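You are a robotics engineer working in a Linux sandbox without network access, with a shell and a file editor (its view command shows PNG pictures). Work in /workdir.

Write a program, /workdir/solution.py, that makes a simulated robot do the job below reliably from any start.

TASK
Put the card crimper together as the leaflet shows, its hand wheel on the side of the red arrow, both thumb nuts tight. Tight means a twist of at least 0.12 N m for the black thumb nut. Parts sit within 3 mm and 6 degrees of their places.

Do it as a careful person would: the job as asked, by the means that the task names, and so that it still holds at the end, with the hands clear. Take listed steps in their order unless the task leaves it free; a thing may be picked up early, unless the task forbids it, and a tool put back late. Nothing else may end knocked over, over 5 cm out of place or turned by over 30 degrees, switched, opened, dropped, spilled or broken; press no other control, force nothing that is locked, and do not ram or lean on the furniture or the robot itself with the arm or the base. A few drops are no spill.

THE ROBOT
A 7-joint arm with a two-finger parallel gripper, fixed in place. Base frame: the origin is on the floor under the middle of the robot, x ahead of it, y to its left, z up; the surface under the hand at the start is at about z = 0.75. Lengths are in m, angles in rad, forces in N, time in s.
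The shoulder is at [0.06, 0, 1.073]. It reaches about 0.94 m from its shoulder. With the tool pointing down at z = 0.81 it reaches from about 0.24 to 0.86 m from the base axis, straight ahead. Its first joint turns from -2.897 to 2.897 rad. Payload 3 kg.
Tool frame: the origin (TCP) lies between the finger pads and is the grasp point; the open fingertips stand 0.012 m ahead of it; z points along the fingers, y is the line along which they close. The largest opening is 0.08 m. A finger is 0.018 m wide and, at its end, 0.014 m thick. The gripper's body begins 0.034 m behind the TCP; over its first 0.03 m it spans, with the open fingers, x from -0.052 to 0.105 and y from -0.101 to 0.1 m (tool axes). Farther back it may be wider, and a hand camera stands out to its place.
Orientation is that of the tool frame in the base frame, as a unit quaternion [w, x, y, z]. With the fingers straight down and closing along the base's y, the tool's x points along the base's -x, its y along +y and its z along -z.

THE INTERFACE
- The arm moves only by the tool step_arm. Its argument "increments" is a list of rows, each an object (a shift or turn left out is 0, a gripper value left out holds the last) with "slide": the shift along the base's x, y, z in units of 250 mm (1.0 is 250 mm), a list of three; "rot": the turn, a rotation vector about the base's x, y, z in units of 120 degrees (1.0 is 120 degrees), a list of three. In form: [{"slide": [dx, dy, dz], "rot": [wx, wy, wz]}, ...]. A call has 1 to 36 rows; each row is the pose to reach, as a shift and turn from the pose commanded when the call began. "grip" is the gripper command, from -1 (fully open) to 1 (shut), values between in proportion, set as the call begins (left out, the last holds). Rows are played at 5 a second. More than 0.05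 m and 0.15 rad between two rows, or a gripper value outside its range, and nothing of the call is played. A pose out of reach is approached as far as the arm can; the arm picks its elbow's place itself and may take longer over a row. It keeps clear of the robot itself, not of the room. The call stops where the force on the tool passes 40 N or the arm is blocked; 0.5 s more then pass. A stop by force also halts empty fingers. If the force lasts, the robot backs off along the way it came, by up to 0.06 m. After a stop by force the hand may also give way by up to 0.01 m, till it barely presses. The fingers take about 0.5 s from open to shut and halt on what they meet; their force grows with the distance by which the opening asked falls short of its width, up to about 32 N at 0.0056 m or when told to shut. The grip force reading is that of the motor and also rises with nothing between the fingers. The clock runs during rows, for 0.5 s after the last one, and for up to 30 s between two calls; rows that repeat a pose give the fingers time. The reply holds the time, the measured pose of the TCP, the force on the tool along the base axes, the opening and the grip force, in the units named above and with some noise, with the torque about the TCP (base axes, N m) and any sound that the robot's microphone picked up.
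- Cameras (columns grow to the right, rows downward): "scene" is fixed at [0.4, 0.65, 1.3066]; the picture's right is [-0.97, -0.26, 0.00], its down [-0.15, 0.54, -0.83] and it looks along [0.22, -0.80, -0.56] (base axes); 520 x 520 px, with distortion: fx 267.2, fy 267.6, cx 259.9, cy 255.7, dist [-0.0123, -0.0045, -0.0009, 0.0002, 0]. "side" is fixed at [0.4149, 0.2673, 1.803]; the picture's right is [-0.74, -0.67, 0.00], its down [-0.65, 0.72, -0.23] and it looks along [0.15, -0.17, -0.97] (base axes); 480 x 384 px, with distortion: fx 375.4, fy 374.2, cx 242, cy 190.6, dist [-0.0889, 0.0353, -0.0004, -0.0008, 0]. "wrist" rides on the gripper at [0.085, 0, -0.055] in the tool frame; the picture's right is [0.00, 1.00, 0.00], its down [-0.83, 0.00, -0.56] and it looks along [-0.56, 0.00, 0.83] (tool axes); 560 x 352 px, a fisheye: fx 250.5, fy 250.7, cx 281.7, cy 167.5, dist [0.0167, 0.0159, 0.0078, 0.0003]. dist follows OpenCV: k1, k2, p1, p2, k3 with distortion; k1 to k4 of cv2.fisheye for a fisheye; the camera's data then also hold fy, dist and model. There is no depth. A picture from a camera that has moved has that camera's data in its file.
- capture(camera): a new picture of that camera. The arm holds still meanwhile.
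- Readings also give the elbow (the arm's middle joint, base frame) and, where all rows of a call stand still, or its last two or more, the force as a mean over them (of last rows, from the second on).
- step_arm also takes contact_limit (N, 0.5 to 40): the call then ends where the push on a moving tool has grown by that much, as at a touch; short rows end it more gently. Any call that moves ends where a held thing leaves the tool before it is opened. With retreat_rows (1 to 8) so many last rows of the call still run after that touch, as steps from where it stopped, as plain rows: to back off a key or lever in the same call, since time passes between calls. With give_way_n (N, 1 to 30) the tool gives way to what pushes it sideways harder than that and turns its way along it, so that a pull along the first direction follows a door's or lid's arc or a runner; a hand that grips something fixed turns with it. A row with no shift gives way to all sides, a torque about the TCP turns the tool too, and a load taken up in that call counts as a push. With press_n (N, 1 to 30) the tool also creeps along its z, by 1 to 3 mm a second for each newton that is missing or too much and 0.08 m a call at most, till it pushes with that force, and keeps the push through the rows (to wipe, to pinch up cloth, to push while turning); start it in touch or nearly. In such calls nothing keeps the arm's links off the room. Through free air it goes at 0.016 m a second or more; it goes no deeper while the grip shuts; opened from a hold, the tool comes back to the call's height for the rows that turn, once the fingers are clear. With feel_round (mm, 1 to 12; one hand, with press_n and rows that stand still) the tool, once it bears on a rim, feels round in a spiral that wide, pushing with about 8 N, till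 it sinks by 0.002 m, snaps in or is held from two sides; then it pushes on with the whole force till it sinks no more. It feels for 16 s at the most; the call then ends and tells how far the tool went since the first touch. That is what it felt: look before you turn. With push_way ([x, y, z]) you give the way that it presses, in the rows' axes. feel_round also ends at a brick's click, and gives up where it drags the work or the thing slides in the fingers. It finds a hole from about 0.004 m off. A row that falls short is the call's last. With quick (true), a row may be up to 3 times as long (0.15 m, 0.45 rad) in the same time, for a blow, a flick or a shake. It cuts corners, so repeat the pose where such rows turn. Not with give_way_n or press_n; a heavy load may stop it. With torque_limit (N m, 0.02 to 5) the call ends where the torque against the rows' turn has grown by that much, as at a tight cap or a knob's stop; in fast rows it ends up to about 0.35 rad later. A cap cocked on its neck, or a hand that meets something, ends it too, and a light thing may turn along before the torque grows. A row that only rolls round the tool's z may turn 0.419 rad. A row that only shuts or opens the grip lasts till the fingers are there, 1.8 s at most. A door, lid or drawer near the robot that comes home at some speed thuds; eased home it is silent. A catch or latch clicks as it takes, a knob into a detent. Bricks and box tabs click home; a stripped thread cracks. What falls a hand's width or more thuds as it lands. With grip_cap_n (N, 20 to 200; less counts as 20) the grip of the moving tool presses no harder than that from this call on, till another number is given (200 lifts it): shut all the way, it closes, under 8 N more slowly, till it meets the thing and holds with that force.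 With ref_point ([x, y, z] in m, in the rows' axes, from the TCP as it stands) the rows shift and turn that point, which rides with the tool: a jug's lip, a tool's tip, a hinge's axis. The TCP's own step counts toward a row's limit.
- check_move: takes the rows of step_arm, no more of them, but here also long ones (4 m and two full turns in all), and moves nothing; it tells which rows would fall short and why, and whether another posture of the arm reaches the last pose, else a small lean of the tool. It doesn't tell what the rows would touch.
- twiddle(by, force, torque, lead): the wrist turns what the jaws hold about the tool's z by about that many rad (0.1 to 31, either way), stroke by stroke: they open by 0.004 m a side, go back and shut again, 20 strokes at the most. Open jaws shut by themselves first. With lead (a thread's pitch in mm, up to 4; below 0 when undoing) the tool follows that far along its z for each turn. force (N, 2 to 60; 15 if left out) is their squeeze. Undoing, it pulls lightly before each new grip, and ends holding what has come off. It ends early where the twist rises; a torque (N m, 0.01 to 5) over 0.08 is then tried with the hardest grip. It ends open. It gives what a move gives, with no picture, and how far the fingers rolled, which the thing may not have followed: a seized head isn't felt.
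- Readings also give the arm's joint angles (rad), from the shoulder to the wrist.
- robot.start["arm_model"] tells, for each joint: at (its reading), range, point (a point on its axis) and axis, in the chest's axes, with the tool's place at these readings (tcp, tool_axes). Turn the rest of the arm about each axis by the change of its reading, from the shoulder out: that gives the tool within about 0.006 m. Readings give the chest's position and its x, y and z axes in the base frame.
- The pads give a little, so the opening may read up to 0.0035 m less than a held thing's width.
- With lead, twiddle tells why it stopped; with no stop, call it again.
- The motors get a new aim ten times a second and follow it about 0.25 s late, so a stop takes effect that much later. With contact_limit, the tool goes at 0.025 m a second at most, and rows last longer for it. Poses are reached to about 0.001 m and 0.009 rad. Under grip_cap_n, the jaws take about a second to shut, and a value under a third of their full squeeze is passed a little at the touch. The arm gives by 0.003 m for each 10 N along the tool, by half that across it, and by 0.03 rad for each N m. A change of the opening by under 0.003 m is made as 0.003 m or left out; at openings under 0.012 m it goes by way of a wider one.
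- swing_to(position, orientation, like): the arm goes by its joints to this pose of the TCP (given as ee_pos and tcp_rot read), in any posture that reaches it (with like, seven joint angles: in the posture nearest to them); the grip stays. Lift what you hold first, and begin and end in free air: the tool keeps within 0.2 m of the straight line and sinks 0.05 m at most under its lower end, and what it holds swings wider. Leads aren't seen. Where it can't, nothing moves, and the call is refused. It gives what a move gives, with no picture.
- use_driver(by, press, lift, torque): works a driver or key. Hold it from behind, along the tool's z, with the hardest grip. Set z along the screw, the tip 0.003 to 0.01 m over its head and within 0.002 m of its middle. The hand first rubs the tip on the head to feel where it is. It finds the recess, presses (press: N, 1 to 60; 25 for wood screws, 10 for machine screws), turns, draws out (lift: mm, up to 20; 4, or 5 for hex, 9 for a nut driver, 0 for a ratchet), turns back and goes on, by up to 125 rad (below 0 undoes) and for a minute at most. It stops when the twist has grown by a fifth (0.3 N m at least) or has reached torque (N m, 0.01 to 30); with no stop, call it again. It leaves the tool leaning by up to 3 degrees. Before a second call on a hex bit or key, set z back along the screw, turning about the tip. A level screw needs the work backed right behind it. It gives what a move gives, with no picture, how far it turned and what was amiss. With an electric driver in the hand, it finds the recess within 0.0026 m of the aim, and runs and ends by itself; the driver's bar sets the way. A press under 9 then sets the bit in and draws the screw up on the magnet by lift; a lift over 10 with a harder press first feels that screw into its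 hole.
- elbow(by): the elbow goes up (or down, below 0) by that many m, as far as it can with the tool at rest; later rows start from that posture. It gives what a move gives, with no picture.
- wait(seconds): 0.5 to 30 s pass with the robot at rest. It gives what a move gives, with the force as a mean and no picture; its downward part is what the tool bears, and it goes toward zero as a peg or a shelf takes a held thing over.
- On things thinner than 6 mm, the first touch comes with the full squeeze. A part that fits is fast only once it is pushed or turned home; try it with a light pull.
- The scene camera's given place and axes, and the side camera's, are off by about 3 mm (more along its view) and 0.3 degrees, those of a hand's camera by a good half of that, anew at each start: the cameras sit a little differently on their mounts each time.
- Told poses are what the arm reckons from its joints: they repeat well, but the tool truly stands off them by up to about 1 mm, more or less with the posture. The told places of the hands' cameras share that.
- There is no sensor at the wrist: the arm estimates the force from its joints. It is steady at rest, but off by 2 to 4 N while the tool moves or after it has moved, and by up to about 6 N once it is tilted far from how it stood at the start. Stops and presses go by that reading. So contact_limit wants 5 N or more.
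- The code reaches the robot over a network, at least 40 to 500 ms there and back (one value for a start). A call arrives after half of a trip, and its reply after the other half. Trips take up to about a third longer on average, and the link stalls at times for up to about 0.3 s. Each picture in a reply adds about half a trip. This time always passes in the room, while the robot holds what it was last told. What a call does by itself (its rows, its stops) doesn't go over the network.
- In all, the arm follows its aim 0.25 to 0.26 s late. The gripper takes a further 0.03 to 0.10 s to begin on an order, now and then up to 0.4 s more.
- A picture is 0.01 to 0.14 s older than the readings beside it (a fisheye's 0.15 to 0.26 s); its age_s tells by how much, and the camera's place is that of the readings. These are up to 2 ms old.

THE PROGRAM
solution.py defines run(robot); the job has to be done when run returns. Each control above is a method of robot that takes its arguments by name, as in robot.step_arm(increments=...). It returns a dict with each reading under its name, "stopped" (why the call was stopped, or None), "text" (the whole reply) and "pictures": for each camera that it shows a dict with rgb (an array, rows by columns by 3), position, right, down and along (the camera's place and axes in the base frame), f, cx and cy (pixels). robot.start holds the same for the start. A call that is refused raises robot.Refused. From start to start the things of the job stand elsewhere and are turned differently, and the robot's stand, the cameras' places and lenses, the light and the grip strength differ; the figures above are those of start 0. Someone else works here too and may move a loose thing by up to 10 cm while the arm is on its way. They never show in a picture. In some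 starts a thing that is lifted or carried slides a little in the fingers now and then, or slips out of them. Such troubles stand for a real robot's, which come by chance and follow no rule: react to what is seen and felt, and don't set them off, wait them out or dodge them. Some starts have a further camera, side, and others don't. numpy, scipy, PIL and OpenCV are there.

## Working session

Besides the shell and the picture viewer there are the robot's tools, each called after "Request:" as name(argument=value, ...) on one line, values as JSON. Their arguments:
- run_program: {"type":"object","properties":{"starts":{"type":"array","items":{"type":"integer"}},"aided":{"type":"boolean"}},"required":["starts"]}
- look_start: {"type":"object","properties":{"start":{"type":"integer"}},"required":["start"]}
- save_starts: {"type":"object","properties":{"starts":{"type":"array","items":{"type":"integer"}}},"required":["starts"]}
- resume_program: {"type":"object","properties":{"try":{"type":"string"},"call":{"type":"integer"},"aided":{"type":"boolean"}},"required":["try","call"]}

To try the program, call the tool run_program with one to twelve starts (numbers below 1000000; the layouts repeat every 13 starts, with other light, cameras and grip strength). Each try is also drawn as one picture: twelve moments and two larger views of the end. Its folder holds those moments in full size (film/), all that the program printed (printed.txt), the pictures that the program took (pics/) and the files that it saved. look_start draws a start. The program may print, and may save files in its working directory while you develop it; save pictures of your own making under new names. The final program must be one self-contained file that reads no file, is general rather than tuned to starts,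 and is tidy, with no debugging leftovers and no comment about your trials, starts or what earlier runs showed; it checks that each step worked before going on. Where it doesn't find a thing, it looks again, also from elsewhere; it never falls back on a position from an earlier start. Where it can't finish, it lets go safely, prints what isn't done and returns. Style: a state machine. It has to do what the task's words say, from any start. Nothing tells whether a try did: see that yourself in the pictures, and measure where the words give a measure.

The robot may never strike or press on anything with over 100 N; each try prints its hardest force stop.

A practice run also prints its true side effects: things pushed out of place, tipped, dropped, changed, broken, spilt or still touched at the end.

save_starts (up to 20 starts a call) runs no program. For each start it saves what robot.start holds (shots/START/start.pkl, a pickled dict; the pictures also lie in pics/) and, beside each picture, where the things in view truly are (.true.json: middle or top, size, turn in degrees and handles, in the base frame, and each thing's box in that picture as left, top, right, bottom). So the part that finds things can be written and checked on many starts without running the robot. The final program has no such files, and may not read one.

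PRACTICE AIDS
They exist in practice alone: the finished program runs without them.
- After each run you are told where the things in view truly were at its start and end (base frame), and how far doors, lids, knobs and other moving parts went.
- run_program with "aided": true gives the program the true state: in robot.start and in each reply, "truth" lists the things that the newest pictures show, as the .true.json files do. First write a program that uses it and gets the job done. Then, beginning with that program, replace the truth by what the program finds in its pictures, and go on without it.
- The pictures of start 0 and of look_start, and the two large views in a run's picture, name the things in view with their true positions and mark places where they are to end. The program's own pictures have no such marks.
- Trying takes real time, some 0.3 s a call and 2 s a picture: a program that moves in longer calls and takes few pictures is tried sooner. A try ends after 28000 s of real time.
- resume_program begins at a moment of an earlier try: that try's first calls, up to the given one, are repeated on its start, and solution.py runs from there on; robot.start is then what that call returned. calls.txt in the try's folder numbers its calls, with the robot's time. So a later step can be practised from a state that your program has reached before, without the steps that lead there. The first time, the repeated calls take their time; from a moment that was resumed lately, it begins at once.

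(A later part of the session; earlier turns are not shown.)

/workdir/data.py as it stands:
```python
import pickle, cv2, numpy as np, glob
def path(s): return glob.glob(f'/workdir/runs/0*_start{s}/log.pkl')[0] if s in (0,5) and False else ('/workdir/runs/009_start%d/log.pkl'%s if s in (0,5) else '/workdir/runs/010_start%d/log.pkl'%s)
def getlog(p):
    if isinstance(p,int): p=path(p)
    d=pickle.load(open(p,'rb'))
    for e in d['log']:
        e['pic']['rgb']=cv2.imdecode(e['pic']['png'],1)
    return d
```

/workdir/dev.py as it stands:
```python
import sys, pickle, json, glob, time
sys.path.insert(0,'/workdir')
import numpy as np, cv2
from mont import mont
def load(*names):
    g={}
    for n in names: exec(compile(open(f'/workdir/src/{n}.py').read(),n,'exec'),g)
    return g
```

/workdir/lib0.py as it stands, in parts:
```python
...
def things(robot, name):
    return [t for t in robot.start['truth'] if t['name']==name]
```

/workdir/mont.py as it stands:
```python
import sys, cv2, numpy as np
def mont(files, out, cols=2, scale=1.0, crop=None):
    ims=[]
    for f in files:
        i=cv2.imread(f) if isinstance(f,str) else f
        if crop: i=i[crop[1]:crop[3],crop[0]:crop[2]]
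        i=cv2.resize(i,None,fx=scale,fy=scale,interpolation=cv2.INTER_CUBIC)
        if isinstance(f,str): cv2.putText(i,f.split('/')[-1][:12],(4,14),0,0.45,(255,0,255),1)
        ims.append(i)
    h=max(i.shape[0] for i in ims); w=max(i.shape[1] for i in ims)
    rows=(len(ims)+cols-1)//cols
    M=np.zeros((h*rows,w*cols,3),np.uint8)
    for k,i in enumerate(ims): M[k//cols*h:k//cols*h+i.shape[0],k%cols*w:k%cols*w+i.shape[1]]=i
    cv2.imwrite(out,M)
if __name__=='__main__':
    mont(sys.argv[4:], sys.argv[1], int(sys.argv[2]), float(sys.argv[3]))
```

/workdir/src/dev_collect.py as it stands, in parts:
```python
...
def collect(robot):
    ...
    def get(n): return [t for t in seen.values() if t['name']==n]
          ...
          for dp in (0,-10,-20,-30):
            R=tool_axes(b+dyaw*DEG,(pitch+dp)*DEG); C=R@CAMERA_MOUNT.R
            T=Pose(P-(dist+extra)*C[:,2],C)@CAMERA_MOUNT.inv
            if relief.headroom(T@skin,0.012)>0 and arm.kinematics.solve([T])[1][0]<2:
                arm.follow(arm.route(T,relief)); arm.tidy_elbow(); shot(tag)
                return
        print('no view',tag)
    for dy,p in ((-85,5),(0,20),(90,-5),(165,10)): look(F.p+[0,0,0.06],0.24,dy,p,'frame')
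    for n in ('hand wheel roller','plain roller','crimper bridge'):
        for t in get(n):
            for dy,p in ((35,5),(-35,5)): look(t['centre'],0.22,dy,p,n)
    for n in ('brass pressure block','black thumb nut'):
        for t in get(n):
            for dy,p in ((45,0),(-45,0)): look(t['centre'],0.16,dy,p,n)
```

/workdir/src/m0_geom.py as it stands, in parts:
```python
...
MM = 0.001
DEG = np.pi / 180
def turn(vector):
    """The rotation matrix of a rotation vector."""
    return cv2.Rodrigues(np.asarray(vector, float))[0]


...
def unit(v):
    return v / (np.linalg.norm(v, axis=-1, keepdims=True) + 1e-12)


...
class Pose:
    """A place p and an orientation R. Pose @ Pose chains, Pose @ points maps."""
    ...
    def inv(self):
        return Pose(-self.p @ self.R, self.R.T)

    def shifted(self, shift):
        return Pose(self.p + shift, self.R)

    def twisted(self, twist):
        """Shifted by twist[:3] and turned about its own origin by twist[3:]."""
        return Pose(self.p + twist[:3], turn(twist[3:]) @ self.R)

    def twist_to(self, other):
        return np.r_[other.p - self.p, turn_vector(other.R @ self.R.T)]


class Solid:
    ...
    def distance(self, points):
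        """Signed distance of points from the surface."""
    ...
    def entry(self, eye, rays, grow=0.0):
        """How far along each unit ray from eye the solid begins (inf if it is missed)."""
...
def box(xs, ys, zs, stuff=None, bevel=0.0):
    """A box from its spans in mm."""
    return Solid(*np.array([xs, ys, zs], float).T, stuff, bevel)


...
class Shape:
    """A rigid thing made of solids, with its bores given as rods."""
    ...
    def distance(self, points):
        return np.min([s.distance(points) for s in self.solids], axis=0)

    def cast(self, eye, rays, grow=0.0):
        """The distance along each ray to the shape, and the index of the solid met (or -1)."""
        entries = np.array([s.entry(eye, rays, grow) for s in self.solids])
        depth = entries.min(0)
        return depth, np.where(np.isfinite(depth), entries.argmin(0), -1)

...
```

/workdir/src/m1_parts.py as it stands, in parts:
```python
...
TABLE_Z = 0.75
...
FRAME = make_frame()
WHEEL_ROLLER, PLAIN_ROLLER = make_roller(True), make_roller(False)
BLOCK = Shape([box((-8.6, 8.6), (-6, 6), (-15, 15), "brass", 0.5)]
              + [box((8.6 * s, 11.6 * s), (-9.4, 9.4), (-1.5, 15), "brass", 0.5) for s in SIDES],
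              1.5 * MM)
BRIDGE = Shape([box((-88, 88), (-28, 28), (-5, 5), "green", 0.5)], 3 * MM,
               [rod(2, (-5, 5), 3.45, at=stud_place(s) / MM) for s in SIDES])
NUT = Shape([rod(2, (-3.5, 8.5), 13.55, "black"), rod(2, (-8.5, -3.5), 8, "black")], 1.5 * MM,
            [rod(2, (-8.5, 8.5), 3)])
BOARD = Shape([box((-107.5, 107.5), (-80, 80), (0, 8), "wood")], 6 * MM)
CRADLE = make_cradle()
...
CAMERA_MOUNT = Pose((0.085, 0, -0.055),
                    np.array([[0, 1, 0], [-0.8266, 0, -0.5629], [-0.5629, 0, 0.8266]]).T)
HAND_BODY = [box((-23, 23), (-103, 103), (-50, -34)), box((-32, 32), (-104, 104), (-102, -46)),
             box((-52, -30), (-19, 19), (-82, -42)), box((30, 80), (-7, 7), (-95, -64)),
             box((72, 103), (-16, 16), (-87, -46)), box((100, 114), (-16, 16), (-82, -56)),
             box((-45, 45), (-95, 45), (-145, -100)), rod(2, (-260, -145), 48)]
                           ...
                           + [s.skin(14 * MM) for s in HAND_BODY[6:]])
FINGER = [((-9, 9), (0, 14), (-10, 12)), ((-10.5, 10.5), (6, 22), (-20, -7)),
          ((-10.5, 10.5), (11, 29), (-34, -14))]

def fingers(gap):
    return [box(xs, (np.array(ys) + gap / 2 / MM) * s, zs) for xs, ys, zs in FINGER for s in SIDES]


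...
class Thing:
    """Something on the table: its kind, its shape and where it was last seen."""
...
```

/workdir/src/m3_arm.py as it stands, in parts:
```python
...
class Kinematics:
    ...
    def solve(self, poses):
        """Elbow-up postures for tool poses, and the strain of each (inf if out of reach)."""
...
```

```bash
cd /workdir; cat > src/m2_vision.py <<'E'


# ----------------------------------------------------------------------------
# Seeing: pictures, and fitting shapes to them
# ----------------------------------------------------------------------------

def ramp(x, lo, hi):
    return np.clip((x - lo) / (hi - lo), 0, 1)


def sample(image, pixels):
    """The image at any array of (column, row) places; zero outside it."""
    flat = np.asarray(pixels, np.float32).reshape(-1, 2)
    padded = np.vstack([flat, np.zeros((-len(flat) % 512 + 512, 2), np.float32)]).reshape(-1, 512, 2)
    values = cv2.remap(image, padded, None, cv2.INTER_LINEAR).reshape(-1, *image.shape[2:])
    return values[:len(flat)].reshape(np.shape(pixels)[:-1] + image.shape[2:])


class Camera:
    """The wrist camera: its fisheye lens, its mount on the tool and its colour cast."""

    def __init__(self, picture):
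        self.focal = np.array([picture["f"], picture["fy"]])
        self.centre = np.array([picture["cx"], picture["cy"]])
        self.bend = np.r_[np.array(picture["dist"])[3::-1], 1]
        rows, columns = picture["rgb"].shape[:2]
        self.rays = self.ray(np.dstack(np.meshgrid(np.arange(columns), np.arange(rows))))
        self.mount, self.greys, self.masks = CAMERA_MOUNT, [], {}

    def pixel(self, points):
        r = np.hypot(points[..., 0], points[..., 1]) + 1e-12
        angle = np.arctan2(r, points[..., 2])
        scale = angle * np.polyval(self.bend, angle * angle) / r
        return points[..., :2] * scale[..., None] * self.focal + self.centre

    def ray(self, pixels):
        m = (pixels - self.centre) / self.focal
        angle = bent = np.linalg.norm(m, axis=-1, keepdims=True)
        for _ in range(12):
            angle = bent / np.polyval(self.bend, angle * angle)
        return np.concatenate([unit(m) * np.sin(angle), np.cos(angle)], -1)

    def clear(self, gap):
        """1 where the picture shows the room, 0 on the hand and in the dark corners."""
        key = round(gap, 3)
        if key not in self.masks:
            rays = self.rays @ CAMERA_MOUNT.R.T
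            solids = fingers(key) + HAND_BODY[:2]
            free = np.all([np.isinf(s.entry(CAMERA_MOUNT.p, rays, 1.2 * MM)) for s in solids], 0)
            free &= self.rays[..., 2] > np.cos(61 * DEG)
            self.masks[key] = cv2.erode(free.astype(np.float32), np.ones((3, 3)), borderValue=0)
        return self.masks[key]


class View:
    """One picture, with the tool's pose and the stuff that each pixel seems to show."""

    def __init__(self, camera, picture, tcp, gap):
        axes = np.array([picture["right"], picture["down"], picture["along"]]).T
        self.tool = Pose(tcp, Rotation.from_matrix(axes @ CAMERA_MOUNT.R.T).as_matrix())
        self.camera, self.clear = camera, camera.clear(gap)
        self.rgb = cv2.GaussianBlur(picture["rgb"].astype(np.float32), (0, 0), 0.7)
        shown = self.rgb[self.clear > 0][::7]
        grey = shown[(shown.min(1) > 0.75 * shown.max(1)) & (shown[:, 1] > 80)]
        if len(grey):
            camera.greys.append(np.median(grey, 0))

    @property
    def eye(self):
        return self.tool @ self.camera.mount

    def pixel(self, points):
        return self.camera.pixel(self.eye.inv @ points)

    def rays(self, pixels):
        return self.camera.ray(pixels) @ self.eye.R.T

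    @functools.cached_property
    def tone(self):
        """The picture with its dark parts lifted, so that their edges count too."""
        return 16 * np.sqrt(self.rgb + 4)

    @functools.cached_property
    def stuff(self):
        """For each stuff, how much each pixel looks like it (0 to 1)."""
        red, light, blue = np.log((self.rgb + 4) / (np.median(self.camera.greys, 0) + 4)).transpose(2, 0, 1)
        warm, yellow = red - light, light - blue
        plain = 1 - ramp(np.hypot(warm, yellow), 0.13, 0.24)
        smooth = cv2.GaussianBlur(light, (0, 0), 0.7)
        slope = np.hypot(*np.gradient(smooth))
        busy = cv2.GaussianBlur(np.minimum(slope, 0.06) * plain, (0, 0), 1.5) - np.median(slope)
        maps = {"green": ramp(-warm, 0.06, 0.2) * ramp(yellow + 0.12 * warm, -0.01, 0.04),
                "red": ramp(warm - 0.6 * yellow, 0.25, 0.55),
                "brass": ramp(yellow, 0.48, 0.68) * ramp(warm, 0.03, 0.13),
                "wood": ramp(yellow, 0.14, 0.24) * ramp(warm, 0.07, 0.15) * ramp(-yellow, -0.68, -0.48),
                "black": ramp(-light, 0.55, 0.85) * (1 - ramp(np.hypot(warm, yellow), 0.22, 0.34)),
                "steel": ramp(busy, 0.004, 0.025) * plain * ramp(light, -1.1, -0.8)}
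        return {name: (m * self.clear).astype(np.float32) for name, m in maps.items()}

    def shows(self, points, others):
        """Which points are in the picture and not behind the hand or the other things."""
        shown = sample(self.clear, self.pixel(points)) > 0.99
        sight = points - self.eye.p
        span = np.linalg.norm(sight, axis=1)
        for other in others:
            offset = other.pose.p - self.eye.p
            if np.linalg.norm(np.cross(sight, offset), axis=1).min(initial=1) < other.shape.radius * span.max(initial=0):
                depth = other.shape.cast(other.pose.inv @ self.eye.p, unit(sight) @ other.pose.R)[0]
                shown &= depth > span - 1.5 * MM
        return shown

    def outline(self, shape, pose, others):
        """The shape's lines that show: points in its axes, their pixels and the normals there."""
        eye = pose.inv @ self.eye.p
        points, tangents, insets, _ = shape.outline(eye)
        keep = np.abs(np.sum(unit(points - eye) * tangents, 1)) < 0.97
        keep &= self.shows(pose @ points, others)
        points, tangents = (points + insets)[keep], tangents[keep]
        pixels = self.pixel(pose @ points)
        along = unit(self.pixel(pose @ (points + 0.1 * MM * tangents)) - pixels)
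        return points, pixels, along[:, ::-1] * [1, -1]

    def edges(self, pixels, normals, reach):
        """How far along each normal the likeliest edge lies, and how clear it is (0 to 1)."""
        steps = np.arange(-reach - 1.5, reach + 1.51, 0.5)
        line = pixels[:, None] + steps[:, None] * normals[:, None]
        along = (normals[:, ::-1] * [1, -1])[:, None]
        profile = sum(sample(self.tone, line + k * along) for k in (-1, 0, 1)) / 3
        slope = np.linalg.norm(profile[:, 2:] - profile[:, :-2], axis=2)
        before, here, after = slope[:, :-2], slope[:, 1:-1], slope[:, 2:]
        peaks = here * ((here >= before) & (here > after)) * (sample(self.clear, line[:, 2:-2]) > 0.99)
        best = np.argmax(np.sqrt(peaks) * np.exp(-0.5 * (steps[2:-2] / reach) ** 2), 1)
        a, b, c, peak = (m[np.arange(len(best)), best] for m in (before, here, after, peaks))
        return steps[2:-2][best] + 0.25 * np.clip((a - c) / (a - 2 * b + c - 1e-9), -2, 2), ramp(peak, 2, 9)

    def motion(self, points):
        """How each point's pixel moves as the point does: an array of 2 by 3 matrices."""
        base = self.pixel(points)
        return np.stack([self.pixel(points + 0.1 * MM * axis) - base for axis in (X, Y, Z)], -1) / (0.1 * MM)

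    def agreement(self, shape, pose, shifts, blur, others):
        """How well the picture agrees with the shape at the pose moved by each shift,
        and the share of its outline that shows."""
        points, pixels, normals = self.outline(shape, pose, others)
        if len(points) < 12:
            return np.zeros(len(shifts)), 0.0
        share = len(points) / len(shape.edges) / np.linalg.norm(pose.p - self.eye.p)
        few = slice(None, None, 1 + len(points) // 200)
        points, pixels, normals = points[few], pixels[few], normals[few]
        motion = self.motion(pose @ points)
        gap = np.maximum(1.3, blur * np.linalg.norm(motion[:, 0], axis=1))[:, None] * normals
        moved = (shifts @ motion.reshape(-1, 3).T).reshape(len(shifts), -1, 2) + pixels
        names = np.array([s.stuff for s in shape.solids] + ["none"])
        sides = [names[shape.cast(pose.inv @ self.eye.p, self.rays(pixels + k * gap) @ pose.R)[1]] for k in (1, -1)]
        contrast = np.linalg.norm(sample(self.tone, moved + gap) - sample(self.tone, moved - gap), axis=2)
        evidence = np.zeros(moved.shape[:2], np.float32)
        for k, here, there in ((1, *sides), (-1, *sides[::-1])):
            for name in set(here) - {"none"}:
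                own = np.flatnonzero(here == name)
                inside = sample(self.stuff[name], moved[:, own] + k * gap[own])
                outside = sample(self.stuff[name], moved[:, own] - (3 if name == "steel" else 1) * k * gap[own])
                edge = contrast[:, own] / (contrast[:, own] + 10)
                rim = there[own] != name
                evidence[:, own] += np.where(rim, inside * (1 - outside + edge), inside * (0.25 + edge)) / 2
        return evidence.mean(1), share


def agreement(shape, pose, views, others, shifts=np.zeros((1, 3)), blur=0.0):
    """The mean agreement of the views (0 to about 1), the nearer ones counting more."""
    scores, shares = zip(*[view.agreement(shape, pose, shifts, blur, others) for view in views])
    return np.array(shares) @ np.array(scores) / (sum(shares) + 0.1)


def fit(shape, pose, views, others, doubt, reaches=(5, 3, 2, 1.5), camera=None, prior=None):
    """Moves the pose till the shape's lines lie on the edges in the views.

    doubt is how far the pose may be from the prior: six spreads of shift and turn, in
    the prior's own axes. With a camera given, its mount is corrected as well.
    Returns the pose and the share of the lines that found an edge.
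    """
    prior = prior or pose
    own = np.kron(np.eye(2), prior.R.T) / np.array(doubt)[:, None]
    found = 0.0
    for reach in reaches:
        sightings = []
        for view in views:
            points, pixels, normals = view.outline(shape, pose, others)
            offsets, clarity = view.edges(pixels, normals, reach)
            sightings.append((view, points, pixels + offsets[:, None] * normals, normals, clarity))
        clarity = np.concatenate([s[-1] for s in sightings])
        if len(clarity) < 12:
            return pose, 0.0
        for _ in range(3):
            slopes, misses = [], []
            for view, points, edges, normals, _ in sightings:
                points = pose @ points
                pull = np.einsum("ni,nij->nj", normals, view.motion(points))
                mount = -np.hstack([pull @ view.tool.R, np.cross(points - view.eye.p, pull) @ view.tool.R])
                slopes.append(np.hstack([pull, np.cross(points - pose.p, pull), mount * (camera is not None)]))
                misses.append(np.sum((edges - view.pixel(points)) * normals, 1))
            slopes, misses = np.vstack(slopes), np.concatenate(misses)
            weights = clarity / (1 + (misses / (0.1 + 0.25 * reach)) ** 2)
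            A, b = slopes.T @ (slopes * weights[:, None]), slopes.T @ (misses * weights)
            A[:6, :6] += own.T @ own
            b[:6] += own.T @ own @ pose.twist_to(prior)
            firmness = 1 / np.repeat([2 * MM, 0.5 * DEG], 3) ** 2
            A[6:, 6:] += np.diag(firmness)
            if camera:
                b[6:] += firmness * camera.mount.twist_to(CAMERA_MOUNT)
            step = np.linalg.solve(A, b)
            pose = pose.twisted(step[:6])
            if camera:
                camera.mount = camera.mount.twisted(step[6:])
        found = np.mean(clarity * (np.abs(misses) < 0.9))
    return pose, found
E
cat > dv.py <<'E'
from dev import *
from data import *
import os
G=load(*[n for n in('m0_geom','m1_parts','m2_vision','m2b_find','m3_arm') if os.path.exists(f'/workdir/src/{n}.py')]); globals().update(G)
np.set_printoptions(precision=3,suppress=True,linewidth=200)
def getviews(s):
    d=getlog(s); cam=Camera(d['log'][0]['pic']); V=[]
    for e in d['log']:
        v=View(cam,e['pic'],e['reading']['ee_pos'],e['reading']['finger_gap']); v.tag=e['tag']; v.truth=e['truth']; v.raw=e['pic']['rgb']; v.n=e['n']; V.append(v)
    return cam,V
def truths(V,name):
    out=[]
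    for v in V:
        for t in v.truth or []:
            if t['name']==name and not any(np.linalg.norm(np.array(o['centre'])-t['centre'])<0.004 for o in out): out.append(t)
    return out
def draw(v,items,centre=None,half=60,scale=4,others=()):
    im=cv2.resize(v.raw[...,::-1],None,fx=scale,fy=scale,interpolation=cv2.INTER_CUBIC)
    for shape,pose in items:
        p,px,n=v.outline(shape,pose,others)
        for q in px: cv2.circle(im,tuple(np.round(((q+0.5)*scale-0.5)*16).astype(int)),12 if scale>2 else 8,(255,0,255),-1,cv2.LINE_AA,4)
    if centre is not None:
        hx,hy=(half,half) if np.isscalar(half) else half
        c=(v.pixel(np.array(centre))+0.5)*scale
        im=cv2.getRectSubPix(im,(int(2*hx*scale),int(2*hy*scale)),(float(round(c[0]))+.5,float(round(c[1]))+.5))
    return im[::-1,::-1].copy()
E
cat > t2.py <<'E'
from dv import *
ims=[]
for s,k in ((0,2),(7,4),(9,2),(12,4),(3,3),(4,2)):
    cam,V=getviews(s); v=V[k]
    st=v.stuff; col={'green':(0,200,0),'red':(0,0,255),'brass':(0,220,255),'wood':(60,100,150),'black':(255,0,255),'steel':(255,255,255)}
    im=np.clip(sum(st[n][...,None]*np.array(c) for n,c in col.items())+(1-v.clear)[...,None]*v.raw[...,::-1]*[0.9,0.5,0.5],0,255).astype(np.uint8)
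    ims.append(im[::-1,::-1])
mont(ims,'v/a.png',3,1)
E
python3 t2.py
```

```text
(no output)
```

View /workdir/v/a.png

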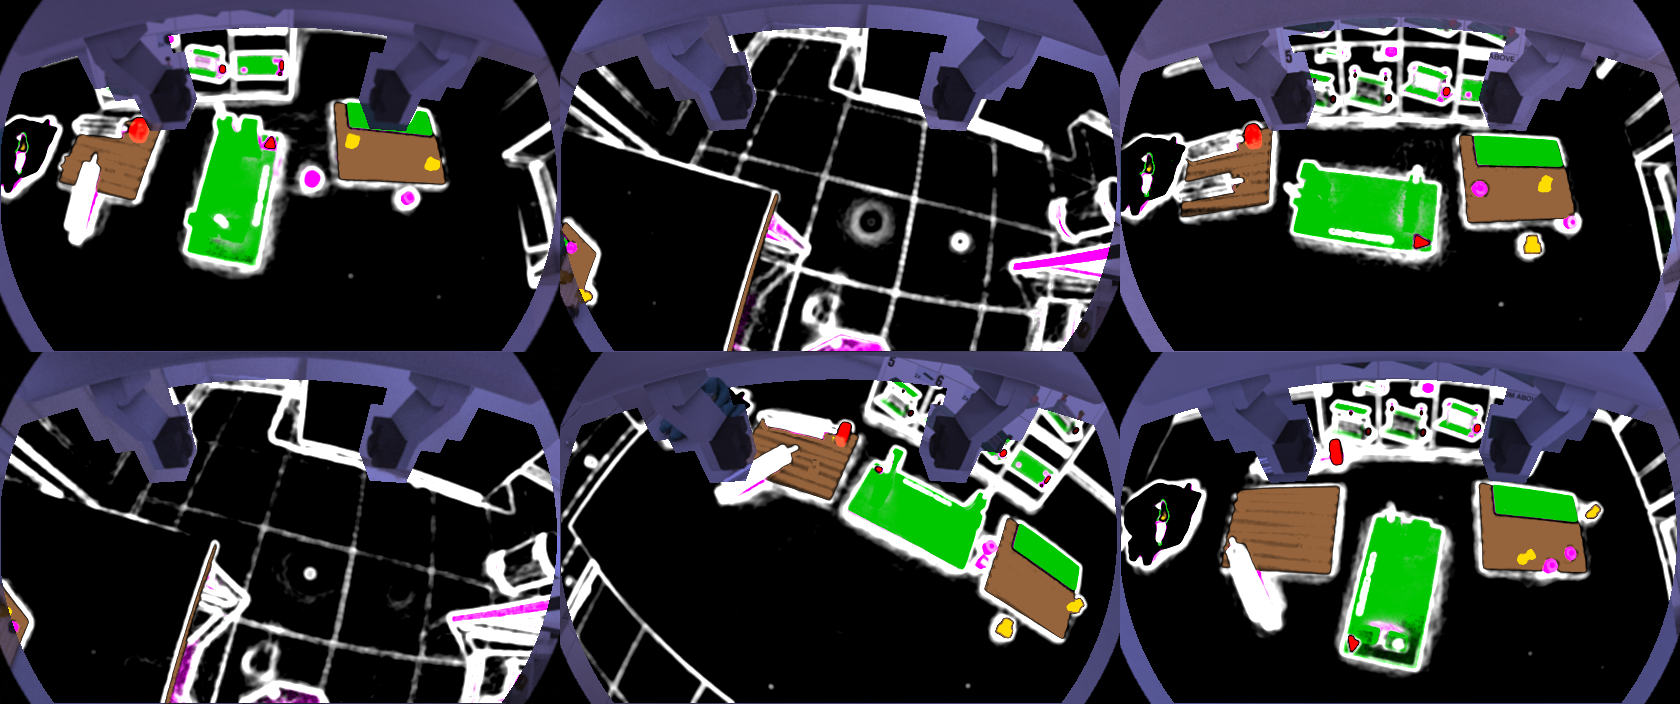

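```bash
cd /workdir; cat > t3.py <<'E'
from dv import *
cam,V=getviews(9); v=V[0]
S=Shape(fingers(0.08)+HAND_BODY[:2],0.001)
sc=5
im=cv2.resize(np.clip(255*(v.raw[...,::-1]/255.)**0.6,0,255).astype(np.uint8),None,fx=sc,fy=sc,interpolation=cv2.INTER_CUBIC)
p=S.outline(CAMERA_MOUNT.p)[0]
for q in cam.pixel(CAMERA_MOUNT.inv@p): cv2.circle(im,tuple(np.round((q+0.5)*sc-0.5).astype(int)),1,(255,0,255),-1)
a=im[215*sc:352*sc,60*sc:230*sc][::-1,::-1]
d=pickle.load(open('runs/007_start3/log.pkl','rb'))
print([ (i,e.get('gap')) for i,e in enumerate(d)][:3], d[0].keys())
b=im[215*sc:352*sc,330*sc:500*sc][::-1,::-1]
mont([b,a],'v/a.png',2,1)
E
python3 t3.py
```

```text
[(0, None), (1, None), (2, None)] dict_keys(['pic', 'ee', 'q', 'j', 'truth'])
```

View /workdir/v/a.png

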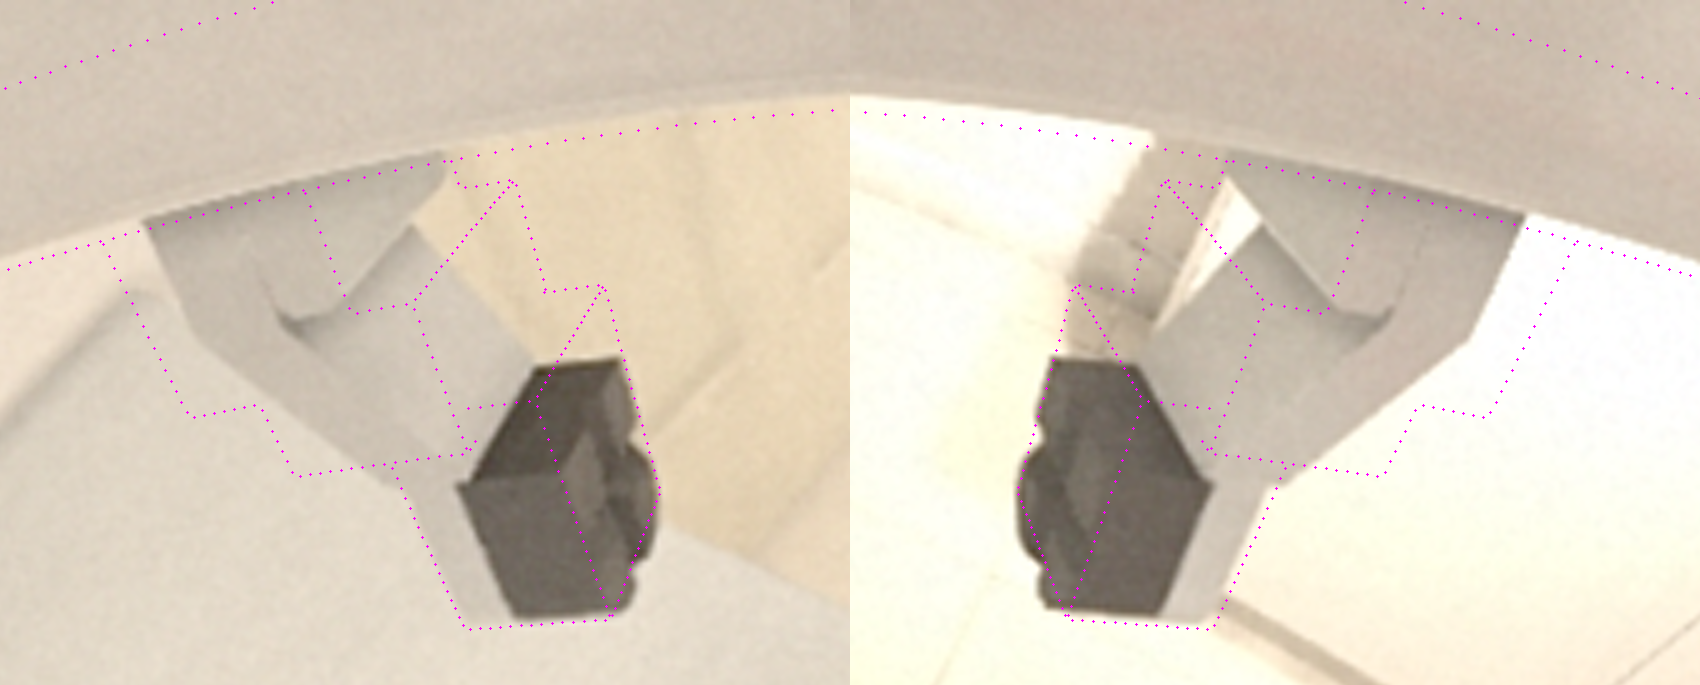

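```bash
cd /workdir; python3 - <<'E'
import re
p='src/m1_parts.py'; s=open(p).read()
s=s.replace('''FINGER = [((-9, 9), (0, 14), (-10, 12)), ((-10.5, 10.5), (6, 22), (-20, -7)),
          ((-10.5, 10.5), (11, 29), (-34, -14))]''','''FINGER = [((-9, 9), (0, 14), (-7, 12)), ((-10.5, 10.5), (8, 20), (-18, -6)),
          ((-10.5, 10.5), (11, 26), (-34, -13))]''')
open(p,'w').write(s)
p='src/m2_vision.py'; s=open(p).read()
s=s.replace("plain = 1 - ramp(np.hypot(warm, yellow), 0.13, 0.24)","plain = 1 - ramp(np.hypot(warm, 0.8 * yellow), 0.14, 0.26)")
open(p,'w').write(s)
E
cat > src/m2b_find.py <<'E'


# ----------------------------------------------------------------------------
# Finding things
# ----------------------------------------------------------------------------

class Kind:
    """What to look for. Each rest is a way to lie: a turn, the height of the origin
    over what bears it, and after how many degrees of yaw it looks the same again."""

    def __init__(self, name, count, shape, stuff, rests, floors, width, doubt):
        self.name, self.count, self.shape, self.stuff = name, count, shape, stuff
        self.floors, self.width = np.array(floors) * MM, width * MM
        self.doubt = np.array(doubt) * np.repeat([MM, DEG], 3)
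        stride = 10 if shape.radius > 0.05 else 20
        self.rests = [Pose(Z * (TABLE_Z + height * MM), turn(yaw * DEG * Z) @ turn(np.array(tilt) * DEG))
                      for tilt, height, period in rests for yaw in range(0, period, stride)]
        self.height = np.mean([rest.p[2] for rest in self.rests]) + self.floors.mean()


LEVEL, ON_TABLE, LOOSE = (0, 0, 0), (20, 20, 0.5, 0.1, 0.1, 10), (10, 10, 10, 10, 10, 10)
FRAME_KIND = Kind("frame", 1, FRAME, "green", [(LEVEL, 0, 180)], [0], 110, ON_TABLE)
BOARD_KIND = Kind("board", 2, BOARD, "wood", [(LEVEL, 0, 180)], [0], 150, ON_TABLE)
WHEEL_KIND = Kind("hand wheel roller", 1, WHEEL_ROLLER, "red", [(LEVEL, 18, 360)], [2, 10, 18], 30, LOOSE)
PLAIN_KIND = Kind("plain roller", 1, PLAIN_ROLLER, "steel", [(LEVEL, 18, 180)], [0, 8, 17], 50, LOOSE)
BRIDGE_KIND = Kind("bridge", 1, BRIDGE, "green", [(LEVEL, 5, 180)], [0, 8, 16], 56, LOOSE)
BLOCK_KIND = Kind("brass block", 2, BLOCK, "brass",
                  [(LEVEL, 15, 180), ((180, 0, 0), 15, 180), ((90, 0, 0), 9.4, 360), ((0, 90, 0), 11.6, 360)],
                  [0, 4, 8], 20, LOOSE)
NUT_KIND = Kind("thumb nut", 2, NUT, "black",
                [(LEVEL, 8.5, 1), ((180, 0, 0), 8.5, 1), ((42, 0, 0), 11.6, 360), ((90, 0, 0), 13.4, 360)],
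                [0, 4, 8], 22, LOOSE)


def spots(kind, views, others, count):
    """The places on the table where the views agree on the most of the kind's stuff."""
    cell = 5 * MM
    xy = np.stack(np.mgrid[-0.4:1.15:cell, -1.05:1.05:cell], -1)
    places = np.dstack([xy, np.full(xy.shape[:2], max(kind.height, TABLE_Z + 0.01))])
    total, weight = np.zeros((2,) + xy.shape[:2], np.float32)
    for view in views:
        span = np.linalg.norm(places - view.eye.p, axis=2)
        near = span < 0.75
        pixels, closeness = view.pixel(places[near]), span[near] ** -2.0
        total[near] += closeness * sample(view.stuff[kind.stuff], pixels)
        weight[near] += closeness * sample(view.clear, pixels)
    share = total / (weight + 1.0)
    for other in others:
        if kind.stuff in [solid.stuff for solid in other.shape.solids] or kind.stuff == "steel":
            near = np.linalg.norm(places - other.pose.p, axis=2) < other.shape.radius + 0.02
            if other.kind is not BOARD_KIND or kind is BOARD_KIND:
                share[near] *= other.shape.distance(other.pose.inv @ places[near]) > 6 * MM
    share = cv2.GaussianBlur(share, (0, 0), 0.3 * kind.width / cell)
    found = []
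    while len(found) < count and share.max() > 0.15:
        found.append(places[np.unravel_index(share.argmax(), share.shape)])
        share[np.linalg.norm(places - found[-1], axis=2) < 0.8 * kind.width] = 0
    return found


def best_views(views, place, count):
    """The views that show the place largest."""
    around = place + 0.02 * np.array([X, -X, Y, -Y, Z])
    worth = np.array([sample(v.clear, v.pixel(around)).mean() / np.linalg.norm(place - v.eye.p) for v in views])
    return [views[k] for k in np.argsort(-worth)[:count] if worth[k] > 0]


def locate(kind, views, others, place, span, on_wheel=False):
    """The pose near the place that agrees best with the views, and its merit (0 to 1)."""
    step = span / 4
    shifts = np.array(list(itertools.product(*[np.arange(-4, 5) * step] * 2, kind.floors)))
    tries = []
    for rest in kind.rests:
        pose = rest.shifted(place * [1, 1, 0] - on_wheel * rest.R @ kind.shape.solids[-1].mid)
        scores = agreement(kind.shape, pose, views, others, shifts, step / 2)
        tries.append((scores.max(), pose.shifted(shifts[scores.argmax()])))
    tries.sort(key=lambda t: -t[0])
    results = []
    for _, pose in tries[:3 if kind.shape.radius > 0.05 else 8]:
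        pose, found = fit(kind.shape, pose, views, others, kind.doubt, (5, 4, 3, 2, 1.5))
        results.append((pose, np.sqrt(found * agreement(kind.shape, pose, views, others)[0])))
    return max(results, key=lambda r: r[1])
E
cat > t4.py <<'E'
from dv import *
import sys
NAME={FRAME_KIND:['crimper frame'],BOARD_KIND:['bridge board','roller cradle'],WHEEL_KIND:['hand wheel roller'],PLAIN_KIND:['plain roller'],BRIDGE_KIND:['crimper bridge'],BLOCK_KIND:['brass pressure block'],NUT_KIND:['black thumb nut']}
for s in map(int,sys.argv[1:]):
    cam,V=getviews(s); S=V[:6]; things=[]
    print('start',s)
    for kind in (FRAME_KIND,BOARD_KIND,BRIDGE_KIND,WHEEL_KIND,PLAIN_KIND,BLOCK_KIND,NUT_KIND):
        t0=time.time(); T=[t for n in NAME[kind] for t in truths(V,n)]; res=[]
        for p in spots(kind,S,things,kind.count+(5 if kind is PLAIN_KIND else 2)):
            vs=best_views(S,p,3)
            pose,m=locate(kind,vs,things,p,{FRAME_KIND:0.04,BOARD_KIND:0.04,PLAIN_KIND:0.04,BRIDGE_KIND:0.03}.get(kind,0.012),kind is WHEEL_KIND)
            c=pose@(X*0.011*(kind is WHEEL_KIND))
            e=min(np.linalg.norm((c-t['centre'])[:2]) for t in T)
            res.append((m,pose,e))
        print('  %-18s %.1fs'%(kind.name,time.time()-t0),' '.join('%.2f(%d)'%(m,e*1000) for m,p,e in res))
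        for m,p,e in sorted(res,key=lambda r:-r[0])[:kind.count]: things.append(Thing(kind,kind.shape,p))
E
export OMP_NUM_THREADS=1 OPENBLAS_NUM_THREADS=1; python3 t4.py 0 3 > o1.txt 2>&1 & python3 t4.py 5 9 > o2.txt 2>&1; wait; cat o1.txt o2.txt
```

```text
start 0
  frame              2.1s 0.71(2) 0.27(28) 0.21(342)
  board              1.4s 0.48(0) 0.42(3) 0.23(38) 0.23(72)
  bridge             1.6s 0.63(19) 0.53(17) 0.68(0)
  hand wheel roller  3.1s 0.68(4) 0.51(8) 0.47(13)
  plain roller       3.5s 0.63(3) 0.42(22) 0.37(186) 0.60(5) 0.42(243) 0.27(339)
  brass block        7.2s 0.62(4) 0.60(3) 0.60(3) 0.61(4)
  thumb nut          3.7s 0.84(3) 0.48(717) 0.80(3) 0.48(713)
start 3
  frame              2.0s 0.62(0) 0.29(22) 0.17(281)
  board              1.4s 0.58(2) 0.39(2) 0.24(36) 0.22(81)
  bridge             2.0s 0.66(1) 0.65(2) 0.47(34)
  hand wheel roller  4.6s 0.57(2) 0.55(10) 0.57(1)
  plain roller       5.0s 0.55(0) 0.60(2) 0.63(1) 0.39(294) 0.39(345) 0.36(290)
  brass block        9.6s 0.53(1) 0.64(2) 0.65(2) 0.16(748)
  thumb nut          3.7s 0.44(654) 0.45(601) 0.75(1) 0.59(646)
start 5
  frame              2.4s 0.79(2) 0.37(32) 0.20(194)
  board              1.4s 0.31(1491) 0.53(1) 0.35(6) 0.28(1467)
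  bridge             1.7s 0.78(2) 0.63(3) 0.56(23)
  hand wheel roller  1.8s 0.82(3) 0.32(1552) 0.35(1564)
  plain roller       2.6s 0.50(254) 0.38(421) 0.42(297) 0.40(489) 0.47(12) 0.50(1389)
  brass block        7.0s 0.70(2) 0.52(1) 0.69(2) 0.69(2)
  thumb nut          3.1s 0.62(1165) 0.71(2) 0.62(2) 0.47(1186)
start 9
  frame              2.1s 0.80(1) 0.31(24) 0.19(274)
  board              1.5s 0.48(2) 0.33(37) 0.25(18) 0.22(74)
  bridge             1.7s 0.76(2) 0.76(2) 0.46(33)
  hand wheel roller  3.1s 0.76(1) 0.75(1) 0.22(480)
  plain roller       5.7s 0.39(281) 0.39(326) 0.75(2) 0.76(2) 0.41(299) 0.41(299)
  brass block        11.0s 0.75(2) 0.51(1) 0.75(2) 0.52(1)
  thumb nut          3.4s 0.75(2) 0.55(1162) 0.66(1218) 0.55(742)
```

```bash
cd /workdir; cat > t5.py <<'E'
from dv import *
ims=[]
for s in (4,6,12):
    cam,V=getviews(s)
    t=truths(V,'roller cradle')[0]
    P=Pose(t['centre'][:2]+[0.75],turn(Z*t['yaw']*DEG))
    vs=best_views(V,P.p,4)
    P,f=fit(BOARD,P,vs,[],np.array(ON_TABLE)*np.repeat([MM,DEG],3))
    for v in vs[:2]: ims.append(draw(v,[(CRADLE,P)],P.p,(140,100),2))
mont(ims,'v/a.png',3,1)
E
python3 t5.py
```

```text
(no output)
```

View /workdir/v/a.png

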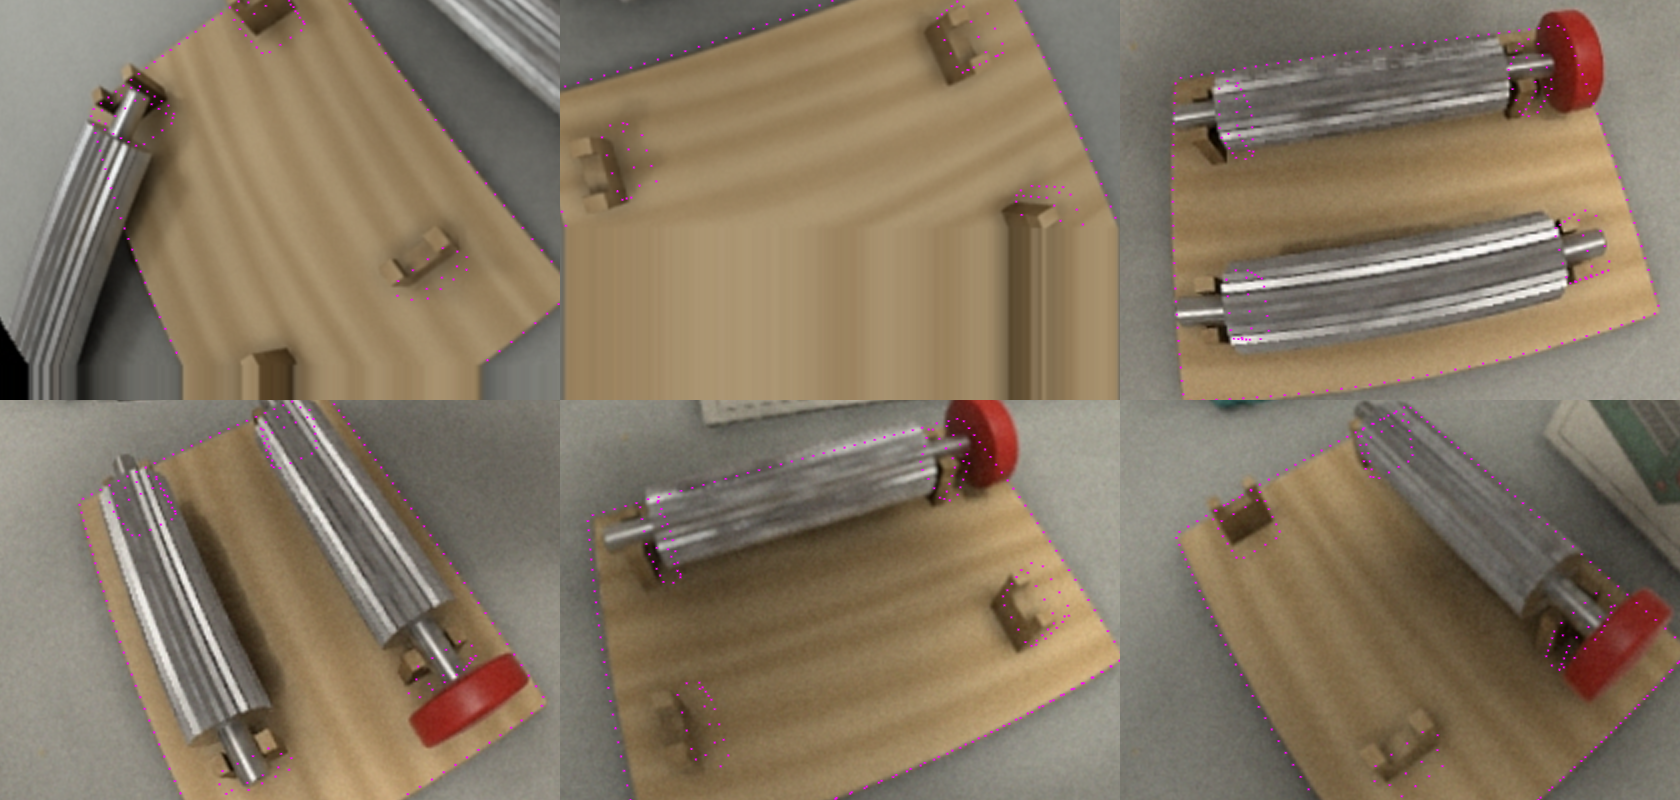

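```bash
cd /workdir; cat > t6.py <<'E'
from dv import *
POST=Shape([box((-4,4),(-14,14),(8,29),'wood'),box((-4,4),(-14,-7),(29,38),'wood'),box((-4,4),(7,14),(29,38),'wood')],0.0015)
ims=[]
for s in (4,12,1):
    cam,V=getviews(s)
    t=truths(V,'roller cradle')[0]
    P=Pose(t['centre'][:2]+[0.75],turn(Z*t['yaw']*DEG))
    vs=best_views(V,P.p,4)
    P,f=fit(BOARD,P,vs,[],np.array(ON_TABLE)*np.repeat([MM,DEG],3))
    for x in (60,-80):
        for y in (42,-42):
            Q=P@Pose(np.array([x,y,0])*MM)
            vs=best_views(V,Q.p,3)
            Q,f=fit(POST,Q,vs,[],[.005,.005,.001,.001,.001,.001])
            print(s,(P.inv@Q).p*1000,round(f,2))
            if s==4: ims.append(draw(vs[0],[(POST,Q)],Q.p+Z*.02,40,4))
cam,V=getviews(11)
t=truths(V,'bridge board')[0]; P=Pose(t['centre'][:2]+[0.75],turn(Z*t['yaw']*DEG))
b=truths(V,'crimper bridge')[0]; print(P.inv@np.array(b['centre']))
for v in [v for v in V if v.tag=='crimper bridge']: ims.append(draw(v,[],b['centre'],(160,80),2))
mont(ims[:4],'v/b.png',4,1); mont(ims[4:],'v/c.png',2,1); mont(['v/b.png','v/c.png'],'v/a.png',1,1)
E
python3 t6.py
```

```text
4 [62.743 40.434 -0.259] 0.51
4 [ 62.137 -44.36    1.377] 0.46
4 [-81.586  41.512   1.609] 0.59
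4 [-81.602 -42.01    0.434] 0.49
12 [61.583 43.339 -2.006] 0.29
12 [ 62.888 -41.155   0.423] 0.59
12 [-79.81   43.029  -0.227] 0.48
12 [-78.876 -41.983   1.052] 0.47
1 [63.476 43.323 -1.026] 0.53
1 [ 62.779 -42.048  -0.177] 0.44
1 [-82.44   42.401  -0.76 ] 0.55
1 [-81.819 -42.564   0.653] 0.36
[-0.     0.04   0.021]
```

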